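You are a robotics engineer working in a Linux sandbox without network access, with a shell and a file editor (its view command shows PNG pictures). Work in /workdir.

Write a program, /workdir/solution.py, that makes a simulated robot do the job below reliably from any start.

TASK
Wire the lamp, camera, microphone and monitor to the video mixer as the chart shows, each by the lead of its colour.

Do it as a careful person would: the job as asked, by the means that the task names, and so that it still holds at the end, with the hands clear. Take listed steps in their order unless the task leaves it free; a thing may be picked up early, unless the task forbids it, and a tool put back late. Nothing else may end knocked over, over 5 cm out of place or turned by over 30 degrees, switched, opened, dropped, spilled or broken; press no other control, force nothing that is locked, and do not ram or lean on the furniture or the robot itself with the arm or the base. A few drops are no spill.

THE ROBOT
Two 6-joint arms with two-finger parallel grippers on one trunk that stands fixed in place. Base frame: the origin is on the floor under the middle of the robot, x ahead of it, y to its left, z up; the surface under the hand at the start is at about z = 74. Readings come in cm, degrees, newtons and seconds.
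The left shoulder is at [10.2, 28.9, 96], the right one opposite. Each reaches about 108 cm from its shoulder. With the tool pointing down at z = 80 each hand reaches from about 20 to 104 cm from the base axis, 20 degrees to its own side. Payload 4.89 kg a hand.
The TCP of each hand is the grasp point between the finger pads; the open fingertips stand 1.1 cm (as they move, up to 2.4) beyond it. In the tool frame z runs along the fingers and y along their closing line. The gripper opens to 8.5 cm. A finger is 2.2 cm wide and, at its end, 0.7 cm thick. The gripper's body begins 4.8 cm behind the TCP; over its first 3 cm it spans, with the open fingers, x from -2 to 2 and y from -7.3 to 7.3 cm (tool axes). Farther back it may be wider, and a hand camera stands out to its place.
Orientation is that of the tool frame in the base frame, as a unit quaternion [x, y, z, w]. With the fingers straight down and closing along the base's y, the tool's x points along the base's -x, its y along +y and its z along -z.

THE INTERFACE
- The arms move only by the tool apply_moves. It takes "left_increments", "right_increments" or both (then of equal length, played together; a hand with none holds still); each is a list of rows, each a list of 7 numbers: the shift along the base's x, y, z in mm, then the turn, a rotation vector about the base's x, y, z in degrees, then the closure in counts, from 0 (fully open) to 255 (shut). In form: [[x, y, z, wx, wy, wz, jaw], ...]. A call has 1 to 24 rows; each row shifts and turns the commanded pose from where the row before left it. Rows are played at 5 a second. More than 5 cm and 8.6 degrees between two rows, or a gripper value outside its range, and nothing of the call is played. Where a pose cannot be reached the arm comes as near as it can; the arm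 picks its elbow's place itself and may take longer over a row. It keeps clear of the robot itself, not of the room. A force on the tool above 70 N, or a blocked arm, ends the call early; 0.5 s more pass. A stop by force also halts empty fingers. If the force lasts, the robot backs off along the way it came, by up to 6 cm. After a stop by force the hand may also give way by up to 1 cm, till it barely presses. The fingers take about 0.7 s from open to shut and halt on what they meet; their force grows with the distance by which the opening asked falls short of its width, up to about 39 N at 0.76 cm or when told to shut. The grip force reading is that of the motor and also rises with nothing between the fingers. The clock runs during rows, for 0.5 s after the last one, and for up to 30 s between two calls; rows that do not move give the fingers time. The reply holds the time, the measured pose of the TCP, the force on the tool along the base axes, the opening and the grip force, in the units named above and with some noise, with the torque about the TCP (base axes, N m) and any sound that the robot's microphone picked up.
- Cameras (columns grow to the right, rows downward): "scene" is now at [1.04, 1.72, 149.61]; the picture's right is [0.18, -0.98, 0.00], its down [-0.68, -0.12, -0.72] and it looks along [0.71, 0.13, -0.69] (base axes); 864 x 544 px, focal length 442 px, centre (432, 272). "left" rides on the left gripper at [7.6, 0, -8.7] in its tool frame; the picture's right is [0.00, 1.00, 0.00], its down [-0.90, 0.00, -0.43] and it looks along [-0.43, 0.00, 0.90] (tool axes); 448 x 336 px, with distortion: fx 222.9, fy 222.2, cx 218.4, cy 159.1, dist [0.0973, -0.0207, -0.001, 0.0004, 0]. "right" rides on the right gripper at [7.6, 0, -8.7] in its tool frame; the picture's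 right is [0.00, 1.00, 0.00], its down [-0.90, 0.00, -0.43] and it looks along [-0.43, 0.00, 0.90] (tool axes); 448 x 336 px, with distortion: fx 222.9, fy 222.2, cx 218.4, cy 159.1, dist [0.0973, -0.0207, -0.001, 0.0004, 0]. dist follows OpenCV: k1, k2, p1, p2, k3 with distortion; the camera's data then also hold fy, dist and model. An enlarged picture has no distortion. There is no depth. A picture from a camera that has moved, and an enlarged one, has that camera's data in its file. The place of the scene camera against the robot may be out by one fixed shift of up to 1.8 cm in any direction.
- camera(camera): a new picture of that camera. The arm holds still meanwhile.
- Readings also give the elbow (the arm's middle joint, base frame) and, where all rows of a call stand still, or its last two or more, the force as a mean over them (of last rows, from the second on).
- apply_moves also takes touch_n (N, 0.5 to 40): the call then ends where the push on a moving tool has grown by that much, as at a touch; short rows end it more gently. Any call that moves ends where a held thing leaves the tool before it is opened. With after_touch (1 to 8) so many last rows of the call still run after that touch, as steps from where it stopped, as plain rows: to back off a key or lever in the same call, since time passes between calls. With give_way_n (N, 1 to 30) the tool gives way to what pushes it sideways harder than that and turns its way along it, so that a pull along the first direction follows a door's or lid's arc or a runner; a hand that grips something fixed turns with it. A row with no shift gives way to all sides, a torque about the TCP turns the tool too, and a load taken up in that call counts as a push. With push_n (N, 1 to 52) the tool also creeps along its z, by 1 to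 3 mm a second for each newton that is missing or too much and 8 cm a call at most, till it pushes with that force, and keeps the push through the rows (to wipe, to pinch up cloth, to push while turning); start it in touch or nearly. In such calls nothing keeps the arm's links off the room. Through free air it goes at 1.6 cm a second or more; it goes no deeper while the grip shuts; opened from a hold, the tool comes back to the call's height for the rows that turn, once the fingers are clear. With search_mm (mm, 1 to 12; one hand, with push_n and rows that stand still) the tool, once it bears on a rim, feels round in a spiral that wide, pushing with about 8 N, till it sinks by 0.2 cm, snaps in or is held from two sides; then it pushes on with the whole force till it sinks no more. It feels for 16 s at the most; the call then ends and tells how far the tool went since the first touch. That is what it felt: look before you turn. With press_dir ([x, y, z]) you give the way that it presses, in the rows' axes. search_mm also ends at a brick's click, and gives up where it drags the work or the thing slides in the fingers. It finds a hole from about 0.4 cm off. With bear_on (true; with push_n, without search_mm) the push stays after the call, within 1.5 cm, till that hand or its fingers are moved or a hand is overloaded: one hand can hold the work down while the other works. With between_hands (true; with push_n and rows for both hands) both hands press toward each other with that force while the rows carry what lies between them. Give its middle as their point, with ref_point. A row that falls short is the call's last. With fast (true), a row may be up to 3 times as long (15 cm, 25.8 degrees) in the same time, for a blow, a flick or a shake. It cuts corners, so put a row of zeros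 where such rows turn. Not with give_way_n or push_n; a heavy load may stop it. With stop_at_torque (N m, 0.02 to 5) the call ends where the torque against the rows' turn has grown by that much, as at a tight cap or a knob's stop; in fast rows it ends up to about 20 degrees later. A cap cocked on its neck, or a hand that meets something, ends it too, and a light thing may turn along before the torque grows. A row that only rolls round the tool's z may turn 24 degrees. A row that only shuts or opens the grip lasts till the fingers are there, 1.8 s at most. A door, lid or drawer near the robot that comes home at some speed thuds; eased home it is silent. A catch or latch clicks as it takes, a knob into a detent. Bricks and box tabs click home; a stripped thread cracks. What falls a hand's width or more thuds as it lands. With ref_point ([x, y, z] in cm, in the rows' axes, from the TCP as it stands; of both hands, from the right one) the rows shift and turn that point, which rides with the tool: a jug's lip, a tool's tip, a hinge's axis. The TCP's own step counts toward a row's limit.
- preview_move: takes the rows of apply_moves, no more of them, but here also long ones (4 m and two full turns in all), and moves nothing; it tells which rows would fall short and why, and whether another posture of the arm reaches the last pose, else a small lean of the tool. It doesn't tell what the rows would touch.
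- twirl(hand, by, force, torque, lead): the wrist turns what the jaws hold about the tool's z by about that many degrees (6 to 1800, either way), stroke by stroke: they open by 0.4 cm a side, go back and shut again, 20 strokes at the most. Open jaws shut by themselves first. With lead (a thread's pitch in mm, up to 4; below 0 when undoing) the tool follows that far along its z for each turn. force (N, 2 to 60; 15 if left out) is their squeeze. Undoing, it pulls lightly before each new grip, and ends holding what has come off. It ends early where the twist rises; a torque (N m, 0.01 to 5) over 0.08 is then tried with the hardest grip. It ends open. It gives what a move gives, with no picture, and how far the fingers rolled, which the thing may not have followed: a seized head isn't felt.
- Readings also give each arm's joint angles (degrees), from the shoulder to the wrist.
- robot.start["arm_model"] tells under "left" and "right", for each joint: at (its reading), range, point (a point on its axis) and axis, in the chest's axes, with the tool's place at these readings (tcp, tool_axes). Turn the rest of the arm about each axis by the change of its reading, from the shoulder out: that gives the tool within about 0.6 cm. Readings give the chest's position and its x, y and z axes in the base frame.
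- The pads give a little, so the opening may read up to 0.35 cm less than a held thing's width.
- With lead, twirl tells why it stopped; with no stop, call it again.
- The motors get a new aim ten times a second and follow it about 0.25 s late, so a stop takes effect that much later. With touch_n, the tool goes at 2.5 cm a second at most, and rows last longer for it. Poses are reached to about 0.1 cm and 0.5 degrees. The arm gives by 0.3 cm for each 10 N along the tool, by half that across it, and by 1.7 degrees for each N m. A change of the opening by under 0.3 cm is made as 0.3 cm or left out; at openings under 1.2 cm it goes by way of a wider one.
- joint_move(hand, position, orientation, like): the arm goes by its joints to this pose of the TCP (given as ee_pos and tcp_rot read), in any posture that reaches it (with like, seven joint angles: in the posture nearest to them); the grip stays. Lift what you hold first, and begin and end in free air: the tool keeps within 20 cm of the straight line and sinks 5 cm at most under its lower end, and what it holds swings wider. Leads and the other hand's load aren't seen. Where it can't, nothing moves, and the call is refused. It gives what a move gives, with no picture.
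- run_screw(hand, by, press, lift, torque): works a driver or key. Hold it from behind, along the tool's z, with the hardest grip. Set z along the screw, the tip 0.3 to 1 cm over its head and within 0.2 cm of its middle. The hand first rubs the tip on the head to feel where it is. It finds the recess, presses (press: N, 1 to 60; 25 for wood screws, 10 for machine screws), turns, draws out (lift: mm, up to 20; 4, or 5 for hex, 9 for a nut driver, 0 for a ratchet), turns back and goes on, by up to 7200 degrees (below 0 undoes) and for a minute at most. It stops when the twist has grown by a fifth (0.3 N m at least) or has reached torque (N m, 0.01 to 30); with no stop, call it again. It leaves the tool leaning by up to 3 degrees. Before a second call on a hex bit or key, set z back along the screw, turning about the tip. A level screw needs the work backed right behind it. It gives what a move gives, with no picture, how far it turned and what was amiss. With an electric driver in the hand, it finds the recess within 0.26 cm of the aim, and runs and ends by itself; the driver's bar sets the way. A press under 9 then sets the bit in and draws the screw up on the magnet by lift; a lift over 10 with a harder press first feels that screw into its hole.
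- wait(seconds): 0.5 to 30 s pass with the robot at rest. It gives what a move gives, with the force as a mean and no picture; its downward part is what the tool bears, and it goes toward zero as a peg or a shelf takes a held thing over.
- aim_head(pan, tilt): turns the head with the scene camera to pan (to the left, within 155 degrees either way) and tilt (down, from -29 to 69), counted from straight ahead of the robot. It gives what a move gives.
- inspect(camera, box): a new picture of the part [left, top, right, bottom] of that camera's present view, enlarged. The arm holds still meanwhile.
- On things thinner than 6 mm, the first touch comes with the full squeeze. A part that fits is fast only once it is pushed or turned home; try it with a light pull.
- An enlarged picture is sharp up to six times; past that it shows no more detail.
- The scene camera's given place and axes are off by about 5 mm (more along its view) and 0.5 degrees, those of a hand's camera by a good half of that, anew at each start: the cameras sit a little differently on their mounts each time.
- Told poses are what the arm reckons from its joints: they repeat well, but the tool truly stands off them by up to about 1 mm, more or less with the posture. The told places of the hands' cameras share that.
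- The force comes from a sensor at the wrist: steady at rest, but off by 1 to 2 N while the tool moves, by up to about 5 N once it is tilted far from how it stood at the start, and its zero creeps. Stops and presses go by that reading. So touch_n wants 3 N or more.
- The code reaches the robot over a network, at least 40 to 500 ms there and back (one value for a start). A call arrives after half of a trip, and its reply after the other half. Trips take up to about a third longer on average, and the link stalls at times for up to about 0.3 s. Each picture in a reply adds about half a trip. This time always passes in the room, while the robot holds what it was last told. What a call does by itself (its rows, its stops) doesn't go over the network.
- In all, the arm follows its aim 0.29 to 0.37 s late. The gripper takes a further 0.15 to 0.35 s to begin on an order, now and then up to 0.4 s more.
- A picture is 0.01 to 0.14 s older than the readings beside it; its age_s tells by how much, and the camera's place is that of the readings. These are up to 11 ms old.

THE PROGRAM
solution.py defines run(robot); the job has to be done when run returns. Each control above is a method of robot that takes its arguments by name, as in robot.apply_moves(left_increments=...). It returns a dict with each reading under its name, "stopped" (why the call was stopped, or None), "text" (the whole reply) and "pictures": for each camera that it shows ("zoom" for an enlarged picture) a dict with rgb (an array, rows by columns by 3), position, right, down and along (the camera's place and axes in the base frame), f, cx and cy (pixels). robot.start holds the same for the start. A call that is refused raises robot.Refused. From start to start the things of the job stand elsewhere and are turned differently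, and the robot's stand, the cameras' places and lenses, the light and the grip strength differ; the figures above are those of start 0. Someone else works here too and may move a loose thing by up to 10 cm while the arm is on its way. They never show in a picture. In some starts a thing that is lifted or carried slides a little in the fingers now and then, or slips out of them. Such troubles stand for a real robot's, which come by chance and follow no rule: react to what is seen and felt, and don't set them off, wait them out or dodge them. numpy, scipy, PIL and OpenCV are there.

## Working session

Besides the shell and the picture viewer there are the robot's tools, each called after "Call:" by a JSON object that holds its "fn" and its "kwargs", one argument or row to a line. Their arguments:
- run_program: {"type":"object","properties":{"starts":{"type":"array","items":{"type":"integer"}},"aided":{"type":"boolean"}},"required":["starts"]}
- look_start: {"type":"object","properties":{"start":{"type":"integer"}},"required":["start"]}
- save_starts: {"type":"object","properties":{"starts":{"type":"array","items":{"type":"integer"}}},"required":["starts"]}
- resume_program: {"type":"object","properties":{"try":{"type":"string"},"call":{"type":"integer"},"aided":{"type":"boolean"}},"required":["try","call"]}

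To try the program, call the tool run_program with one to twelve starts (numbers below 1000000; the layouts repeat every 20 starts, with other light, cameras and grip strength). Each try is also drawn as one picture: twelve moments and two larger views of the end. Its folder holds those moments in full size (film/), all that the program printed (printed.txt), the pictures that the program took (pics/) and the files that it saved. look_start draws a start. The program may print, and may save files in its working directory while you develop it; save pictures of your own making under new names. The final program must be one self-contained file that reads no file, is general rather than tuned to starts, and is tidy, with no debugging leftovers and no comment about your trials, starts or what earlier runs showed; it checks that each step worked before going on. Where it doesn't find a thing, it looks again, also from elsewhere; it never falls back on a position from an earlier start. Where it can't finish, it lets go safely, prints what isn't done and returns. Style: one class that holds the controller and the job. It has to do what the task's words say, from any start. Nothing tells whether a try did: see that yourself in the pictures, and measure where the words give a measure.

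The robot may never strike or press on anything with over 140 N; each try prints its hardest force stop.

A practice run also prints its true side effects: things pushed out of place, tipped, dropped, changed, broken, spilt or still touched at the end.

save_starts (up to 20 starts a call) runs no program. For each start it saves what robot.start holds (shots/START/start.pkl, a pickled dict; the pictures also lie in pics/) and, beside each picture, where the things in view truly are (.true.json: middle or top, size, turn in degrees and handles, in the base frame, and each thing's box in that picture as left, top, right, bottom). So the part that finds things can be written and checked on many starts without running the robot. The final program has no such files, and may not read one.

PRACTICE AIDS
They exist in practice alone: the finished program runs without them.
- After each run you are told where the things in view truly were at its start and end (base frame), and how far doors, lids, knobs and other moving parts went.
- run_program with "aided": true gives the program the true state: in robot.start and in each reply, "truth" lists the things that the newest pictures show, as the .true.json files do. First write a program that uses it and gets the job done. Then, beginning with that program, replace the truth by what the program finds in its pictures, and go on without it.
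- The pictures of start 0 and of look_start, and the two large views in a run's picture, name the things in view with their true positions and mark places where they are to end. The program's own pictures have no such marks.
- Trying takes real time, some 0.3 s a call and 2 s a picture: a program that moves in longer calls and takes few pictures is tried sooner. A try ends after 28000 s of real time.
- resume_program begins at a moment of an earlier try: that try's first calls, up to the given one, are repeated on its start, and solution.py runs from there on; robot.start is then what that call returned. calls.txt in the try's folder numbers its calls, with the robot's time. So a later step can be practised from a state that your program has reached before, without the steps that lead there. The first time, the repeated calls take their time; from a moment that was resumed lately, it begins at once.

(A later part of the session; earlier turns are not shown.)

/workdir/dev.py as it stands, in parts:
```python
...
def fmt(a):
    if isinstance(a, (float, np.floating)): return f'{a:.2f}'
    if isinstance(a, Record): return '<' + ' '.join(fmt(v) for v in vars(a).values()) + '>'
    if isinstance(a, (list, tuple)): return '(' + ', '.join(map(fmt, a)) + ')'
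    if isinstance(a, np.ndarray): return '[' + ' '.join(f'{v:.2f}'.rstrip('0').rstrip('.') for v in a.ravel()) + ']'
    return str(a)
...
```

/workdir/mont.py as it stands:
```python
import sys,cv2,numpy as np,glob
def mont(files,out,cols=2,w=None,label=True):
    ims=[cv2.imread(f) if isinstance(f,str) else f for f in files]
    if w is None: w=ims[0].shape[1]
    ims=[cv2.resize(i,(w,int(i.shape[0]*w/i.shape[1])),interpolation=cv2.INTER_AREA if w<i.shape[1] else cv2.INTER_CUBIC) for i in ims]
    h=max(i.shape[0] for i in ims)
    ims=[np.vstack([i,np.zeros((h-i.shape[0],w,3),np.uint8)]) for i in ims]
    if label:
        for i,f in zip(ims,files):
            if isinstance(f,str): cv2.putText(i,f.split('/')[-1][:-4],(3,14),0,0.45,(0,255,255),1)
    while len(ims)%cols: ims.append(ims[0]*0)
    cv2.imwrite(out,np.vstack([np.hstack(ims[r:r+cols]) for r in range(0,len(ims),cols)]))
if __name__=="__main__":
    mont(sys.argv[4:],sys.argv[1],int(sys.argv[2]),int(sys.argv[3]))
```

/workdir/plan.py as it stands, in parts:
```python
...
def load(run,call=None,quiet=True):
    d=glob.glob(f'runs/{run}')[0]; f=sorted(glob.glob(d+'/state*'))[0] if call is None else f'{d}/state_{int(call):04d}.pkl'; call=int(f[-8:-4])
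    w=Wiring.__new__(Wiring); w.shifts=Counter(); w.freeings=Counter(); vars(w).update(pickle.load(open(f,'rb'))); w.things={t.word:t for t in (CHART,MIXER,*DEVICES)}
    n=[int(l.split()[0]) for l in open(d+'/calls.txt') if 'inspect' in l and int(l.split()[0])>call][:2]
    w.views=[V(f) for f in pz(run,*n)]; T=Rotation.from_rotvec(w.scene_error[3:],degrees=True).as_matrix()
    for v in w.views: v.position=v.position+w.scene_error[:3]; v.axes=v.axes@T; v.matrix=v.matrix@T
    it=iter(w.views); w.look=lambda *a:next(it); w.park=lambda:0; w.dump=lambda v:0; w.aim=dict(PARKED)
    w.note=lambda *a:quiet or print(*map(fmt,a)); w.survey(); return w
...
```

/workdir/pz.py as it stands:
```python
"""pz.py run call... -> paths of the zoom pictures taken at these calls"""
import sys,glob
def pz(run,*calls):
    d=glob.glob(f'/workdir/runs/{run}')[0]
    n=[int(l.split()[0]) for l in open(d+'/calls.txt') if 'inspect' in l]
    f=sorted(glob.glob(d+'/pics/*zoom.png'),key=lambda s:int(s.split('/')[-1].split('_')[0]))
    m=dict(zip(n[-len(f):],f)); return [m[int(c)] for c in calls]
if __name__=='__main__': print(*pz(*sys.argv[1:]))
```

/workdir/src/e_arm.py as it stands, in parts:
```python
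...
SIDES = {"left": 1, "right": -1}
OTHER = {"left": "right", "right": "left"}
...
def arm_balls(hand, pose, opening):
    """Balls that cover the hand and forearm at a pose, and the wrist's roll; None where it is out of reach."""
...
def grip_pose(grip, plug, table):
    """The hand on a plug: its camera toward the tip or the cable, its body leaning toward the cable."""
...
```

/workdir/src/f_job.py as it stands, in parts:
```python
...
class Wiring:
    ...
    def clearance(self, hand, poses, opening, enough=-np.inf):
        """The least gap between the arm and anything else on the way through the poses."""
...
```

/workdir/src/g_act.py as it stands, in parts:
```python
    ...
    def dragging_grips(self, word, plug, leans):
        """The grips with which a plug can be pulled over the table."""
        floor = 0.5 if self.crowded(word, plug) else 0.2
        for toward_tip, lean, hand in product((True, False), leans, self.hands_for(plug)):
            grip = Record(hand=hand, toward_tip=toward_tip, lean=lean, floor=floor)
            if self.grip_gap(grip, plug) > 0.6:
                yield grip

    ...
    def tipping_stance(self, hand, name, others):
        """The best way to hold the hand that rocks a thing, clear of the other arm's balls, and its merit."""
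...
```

View /workdir/my/a.png

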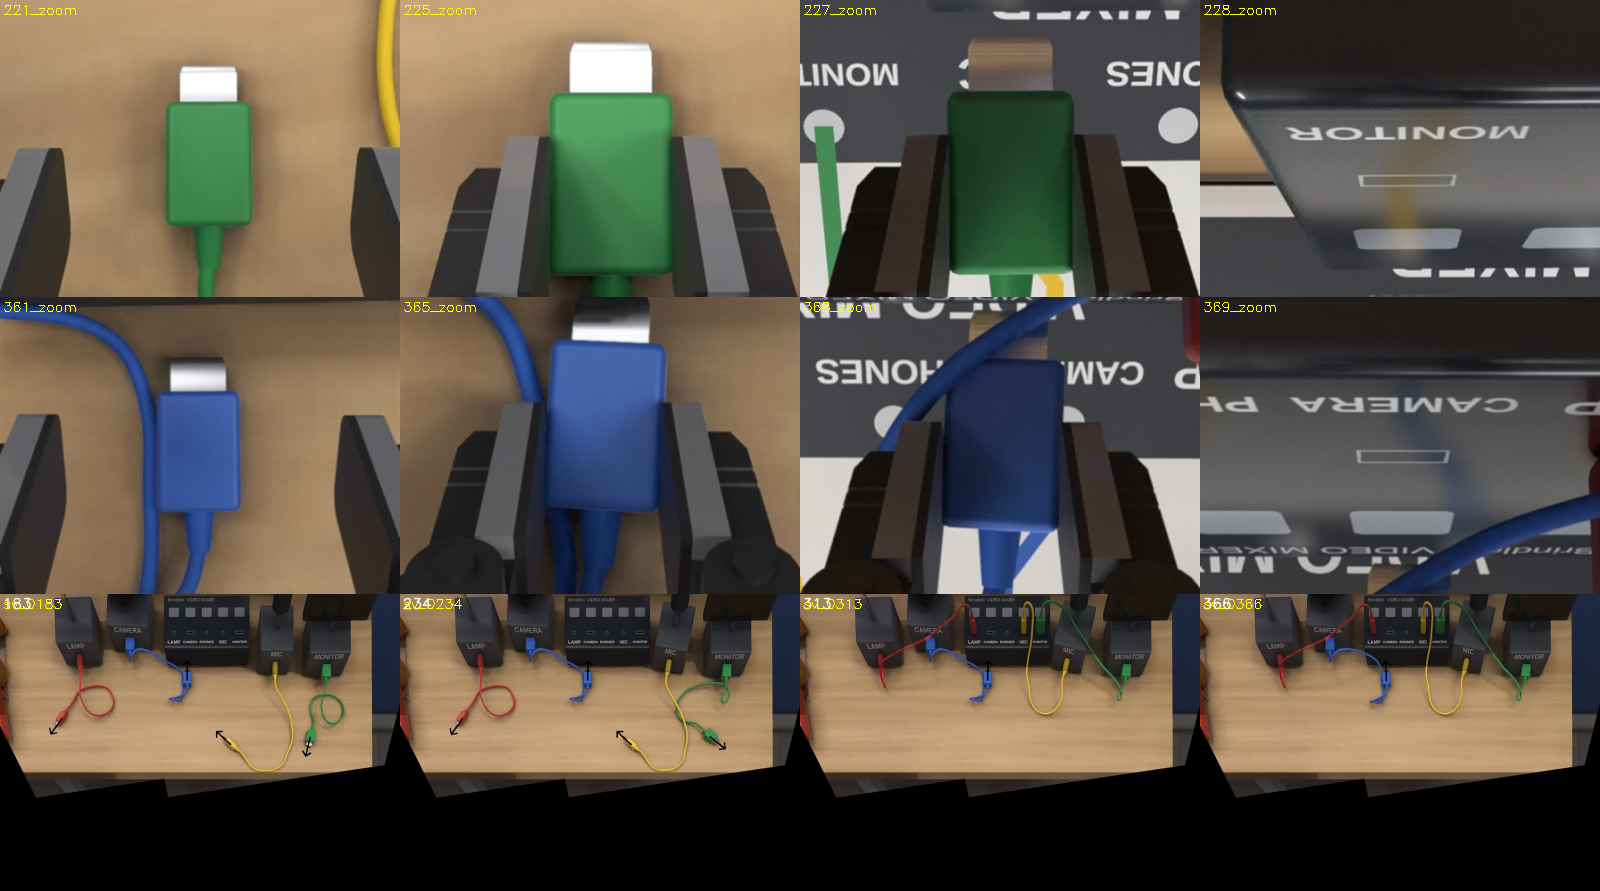

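```bash
cd /workdir && awk '$1>=186 && $1<=195' runs/024_start345/moves.txt | cut -c1-130; awk '$1>=146 && $1<=151' runs/024_start357/moves.txt | cut -c1-130; grep -h " held " runs/024_*/log.txt | sed 's/.*held \([0-9.]*\) .*\] [0-9.]* \[\([^]]*\)\] .*/\1 \2/' | awk '{printf "%s:%s,%s ",$1,$2,$4}'; echo; tail -5 runs/024_start331/log.txt | cut -c1-150;  python mont.py my/a.png 3 530 $(python pz.py 024_start352 158 229) $(python pz.py 024_start357 261) runs/024_start352/sv_0{143,168}.jpg $(ls runs/024_start331/sv_* | tail -1) runs/024_start340/sv_0{285,312}.jpg runs/024_start346/sv_0083.jpg
```

```text
186 r [59.5 -27.9 82.7 -12.9 -34 0] dev [0.03 0.03 0] [-0.1 -0.1 0] F [0 0 0]
188 r [60.8 -22 81.7 -12.9 -34 0] dev [0.03 0.05 0.04] [-0.2 -0.2 0.1] F [-0 -0 0]
190 r [60.7 -21.9 79.2 -12.8 -34 0] dev [-0.02 -0.01 0.01] [-0.1 -0.1 -0.5] F [-0 0 1]
191 r [60.7 -21.9 76.7 -12.8 -34 0] dev [-0 -0.09 -0.03] [0.4 -0.1 -0.1] F [-0 -0 0]
192 r [60.7 -21.9 76.7 -12.8 -34 0] dev [0.01 0.03 0.07] [-0.2 0.2 0.3] F [0 -0 0]
194 r [79.4 -2.9 84.7 0.1 55.8 0] dev [0.02 -0.02 -0.04] [0.3 0.1 0] F [-1 0 -0]
147 r [64.2 -20.9 79.2 -31.7 -34 0] dev [0.04 -0.03 0.02] [-0 0.1 0.1] F [-0 -1 1]
148 r [64.2 -20.9 76.7 -31.7 -34 0] dev [-0.02 -0.02 0.02] [-0 0.1 0.1] F [0 -1 1]
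149 r [64.2 -20.9 76.7 -31.7 -34 0] dev [-0.02 -0.02 0.03] [-0 0.1 0.1] F [0 -1 2]
151 r [77.5 -2.4 84.8 0.2 56 0] dev [0.04 -0.04 0.05] [0.4 -0.5 0.3] F [0 -0 -1]
1.18:0.16,2.34 1.18:0.11,2.18 2.11:0.13,2.27 1.18:0.17,2.29 2.11:0.21,2.17 1.18:0.03,2.55 2.07:-0.14,2.48 1.18:-0.01,2.4 2.11:0.01,2.44 2.11:-0.08,2.34 2.11:-0.23,2.03 1.20:-0,1.93 1.20:-0.05,2.21 2.09:-0.3,2.57 1.20:0.05,1.97 1.20:-0.07,2.55 2.09:0,2.6 2.06:0.47,2.42 1.19:0.01,2.38 1.19:-0.04,2.35 1.19:-0.05,2.32 2.13:0,2.33 2.13:-0.34,2.45 2.06:-0.18,2.6 1.19:-0.04,2.43 1.19:-0.08,2.62 2.13:-0.07,2.61 1.20:-0.03,2.37 1.20:-0.1,2.42 2.12:-0.29,2.44 1.20:-0.18,2.41 2.12:-0.11,2.03 2.12:-0.16,2.42 2.07:-0.18,2.66 1.20:-0.12,2.56 2.07:0.06,2.49 1.20:-0.32,2.5 2.21:0.11,2.87 2.08:-0.23,2.24 2.11:0,2.33 1.20:0.43,2.41 1.20:0.43,2.37 1.20:0.47,2.35 1.20:-0.03,2.36 1.20:0.16,2.65 2.11:-0.06,2.37 1.20:-0.02,2.63 1.20:-0.04,2.17 2.08:0.01,2.48 1.20:-0.15,2.53 2.11:-0.02,2.12 1.20:-0.12,2.5 1.19:-0.02,2.38 2.07:0.17,2.34 1.19:0.02,2.29 2.07:0.07,2.54 1.19:0.2,2.27 2.07:-0.07,2.51 1.19:-0.09,2.57 2.07:-0.13,2.53 1.19:0,2.03 1.19:0.13,2.29 1.20:-0.01,2.44 1.20:0.14,2.37 2.08:0.15,2.31 2.12:0.06,2.33 1.20:0.05,2.07 1.20:-0.02,2.37 2.12:-0.03,2.49 1.20:-0.1,2.55 2.12:0.2,1.88 2.08:0.11,2.59 2.08:-0.09,2.52 1.20:-0.15,2.36 2.08:-0.05,2.34 2.11:-0.31,2.38 1.20:-0.05,2.37 2.08:-0.09,2.65 1.20:-0.12,2.56 2.11:0.02,2.27 1.20:-0.13,2.58 2.08:-0.16,2.61 1.20:-0.11,2.61 
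231 t366 lead LAMP () () ()
231 t366 lead CAMERA () () ()
231 t366 weak plug MIC [78.38 -7.23 74.63 -13.4 0] 0.38
231 t366 lead MIC ([74.85 -3.66 74.63 115.15 0]) (31.76) ()
231 t366 lead MONITOR () () ()
```

View /workdir/my/a.png

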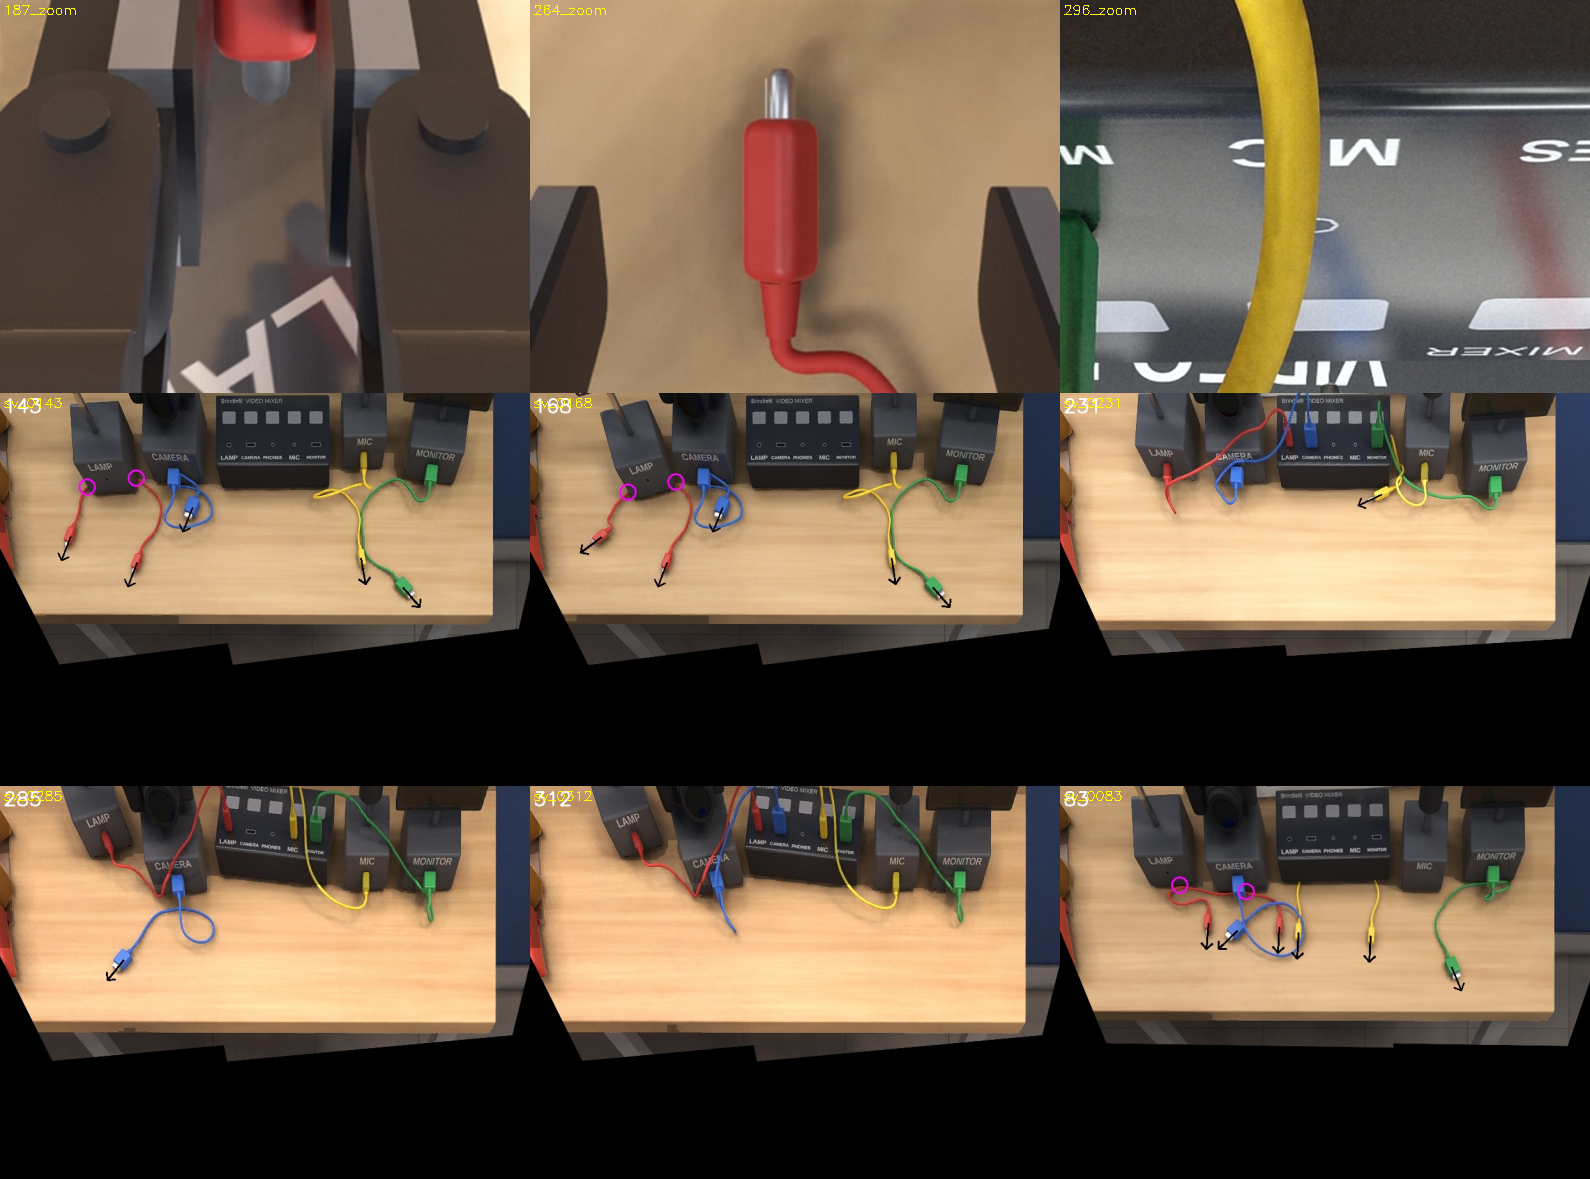

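```bash
cd /workdir && grep -E "lead (MIC|LAMP)|STEP|pulled" runs/024_start346/log.txt | sed 's/(\[.*\]) (/(/' | cut -c1-110 | head -34; awk '$1>=112 && $1<=121' runs/024_start346/moves.txt | cut -c1-190; cat > t12.py <<'EOF'
from plan import *
w=load('024_start352'); word='LAMP'; lead=w.leads[word]; print(lead.pinned_by,w.poses['LAMP'])
for plug in lead.plugs:
    for grip in w.dragging_grips(word,plug,(-20,-35,-48,0,30)):
        pose = grip_pose(grip, plug, w.table); goal = grip_pose(grip, np.array([plug[0] - 18, *plug[1:3], 180, 0]), w.table)
        print(plug[:2],fmt(grip),round(goal[3]-pose[3]),round(w.clearance(grip.hand,[pose,goal],2),1),w.tipping_stance(OTHER[grip.hand],'LAMP',arm_balls(grip.hand,pose,2)[0]))
for h in SIDES: print(h,w.tipping_stance(h,'LAMP',np.array([[0,0,0,1.]])))
EOF
python t12.py
```

```text
32 t64 lead LAMP (2.86, 23.01) ()
32 t64 lead MIC (4.80, 3.54) ()
32 t64 STEP connect MONITOR False [62.65 -31.17 74.74 196.61 0] <right False 12 0.15 0>
58 t108 lead LAMP (2.80, 23.19) ()
58 t108 lead MIC (4.88, 3.72) ()
58 t108 STEP connect CAMERA False [58.14 12.8 74.74 146.83 0] <left False 20 0.15 0>
83 t149 lead LAMP (0.19, 18.74) (LAMP, CAMERA)
83 t149 lead MIC (4.84, -1.15) ()
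83 t149 STEP free LAMP [67.16 29.99 74.74 176.93 0] <right True -48 0.20> ((CAMERA, 0, 5), (LAMP, 0, 20))
104 t192 pulled True [-0.1 -1.5 0.1] [53.38 29.99 77.17 0 48 0]
114 t210 pulled True [-0.4 -1.7 0.1] [45.38 29.99 77.17 0 48 0]
130 t236 lead LAMP (-0.23, 18.66) (LAMP, CAMERA)
130 t236 lead MIC (4.70, 1.77) ()
130 t236 STEP free LAMP [67.09 30 74.74 177.12 0] <right True -48 0.20> ((CAMERA, 0, 5), (LAMP, 0, 20))
151 t279 pulled True [-0.6 -1.7 0.4] [53.3 30 77.17 0 48 0]
161 t295 pulled True [-0.5 -1.3 0.2] [45.3 30 77.17 0 48 0]
177 t322 lead LAMP (-0.17, 18.64) (LAMP, CAMERA)
177 t322 lead MIC (4.88, 1.79) ()
177 t322 STEP free LAMP [67.14 30.01 74.74 179.05 0] <right True -48 0.20> ((CAMERA, 0, 5), (LAMP, 0, 20))
198 t365 pulled True [-0.5 -2.2 0.3] [53.36 30.01 77.17 0 48 0]
208 t381 pulled True [-0.4 -1.7 0.5] [45.36 30.01 77.17 0 48 0]
224 t408 lead LAMP (-0.33, 17.98) ()
224 t408 lead MIC (4.84, 1.77) ()
224 t408 STEP connect MIC False [64.63 -1.87 74.74 177.01 0] <left False 20 0.15 0>
253 t456 lead LAMP (-0.33, 18.26) ()
253 t456 lead MIC (0.91) (MIXER, MIC)
253 t456 STEP free MIC [65.28 12.39 74.74 175.22 0] <left True -20 0.50> ((MIXER, 0, 20), (MIC, 0, 20))
274 t503 pulled True [7.3 2 0.5] [52.46 12.39 77.68 0 20 0]
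284 t521 pulled True [0.5 -0.9 -1.1] [44.46 12.39 77.68 0 20 0]
296 t540 lead LAMP (31.68, 31.68) ()
296 t540 lead MIC (-1.71) ()
296 t540 STEP connect CAMERA False [61.52 22.68 74.74 89.35 0] <left False 20 0.15 0>
321 t578 lead LAMP (4.48, 14260.49) (LAMP, CAMERA)
321 t578 lead MIC (32.58) ()
112 l [79.2 36.9 95.3 3.3 20 0] dev [-0.1 -0.09 0.01] [0.2 0.4 0.1] F [-4 1 -2]
114 r [45.4 30 77.2 0 48 0] dev [0.1 0.01 -0.11] [0.1 0.2 0.4] F [-0 -2 0]
116 r [45.9 30 77.2 0 48 0] dev [0.06 0 0.01] [0.1 0.2 -0.2] F [-0 -2 0]
117 l [76.6 36.8 94.7 3.3 20 0] dev [0.04 -0.03 0.01] [0.1 0.1 -0.1] F [-1 -1 -0]
118 l [74.2 36.6 94.7 3.3 20 0] dev [-0.03 -0.02 -0.04] [-0.4 -0.4 0.5] F [-0 -0 -1]
119 l [48.6 51.8 100.6 1 5.9 0] dev [-0.02 0.01 0.02] [-0 -0.1 -0.4] F [-1 -1 -0]
120 l [48.6 51.8 100.6 1 5.8 0] dev [0.04 -0.04 0.04] [0.1 0.1 -0.5] F [-1 -1 0]
121 r [65.3 30.1 79.8 -3.1 48 0] dev [0.07 0.01 0.01] [0.1 0.2 -0.4] F [-1 -2 0]
['LAMP'] [73.97 41.28 77.01  4.34]
[65.34 49.91] <left True -20 0.20> 22 -inf (-inf, None)
[65.34 49.91] <left True -35 0.20> 22 -inf (-inf, None)
[65.34 49.91] <left True -48 0.20> 22 -inf (-inf, None)
[65.34 49.91] <left True 0 0.20> 22 1.7 (-inf, None)
[65.34 49.91] <left False -20 0.20> 22 -inf (-inf, None)
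[65.34 49.91] <left False -35 0.20> 22 -inf (-inf, None)
[65.34 49.91] <left False -48 0.20> 22 -inf (-inf, None)
[65.34 49.91] <left False 0 0.20> 22 1.7 (-inf, None)
[60.16 36.9 ] <left True -20 0.20> 21 -inf (-inf, None)
[60.16 36.9 ] <left True -35 0.20> 21 -inf (-inf, None)
[60.16 36.9 ] <left True -48 0.20> 21 -inf (-inf, None)
[60.16 36.9 ] <left True 0 0.20> 21 1.7 (-inf, None)
[60.16 36.9 ] <left True 30 0.20> 21 1.9 (-inf, None)
[60.16 36.9 ] <left False -20 0.20> 21 -inf (-inf, None)
[60.16 36.9 ] <left False -35 0.20> 21 -inf (-inf, None)
[60.16 36.9 ] <left False -48 0.20> 21 -inf (-inf, None)
[60.16 36.9 ] <left False 0 0.20> 21 1.7 (-inf, None)
[60.16 36.9 ] <left False 30 0.20> 21 0.8 (-inf, None)
left (3.0, ('LAMP', 0, 20))
right (-inf, None)
```

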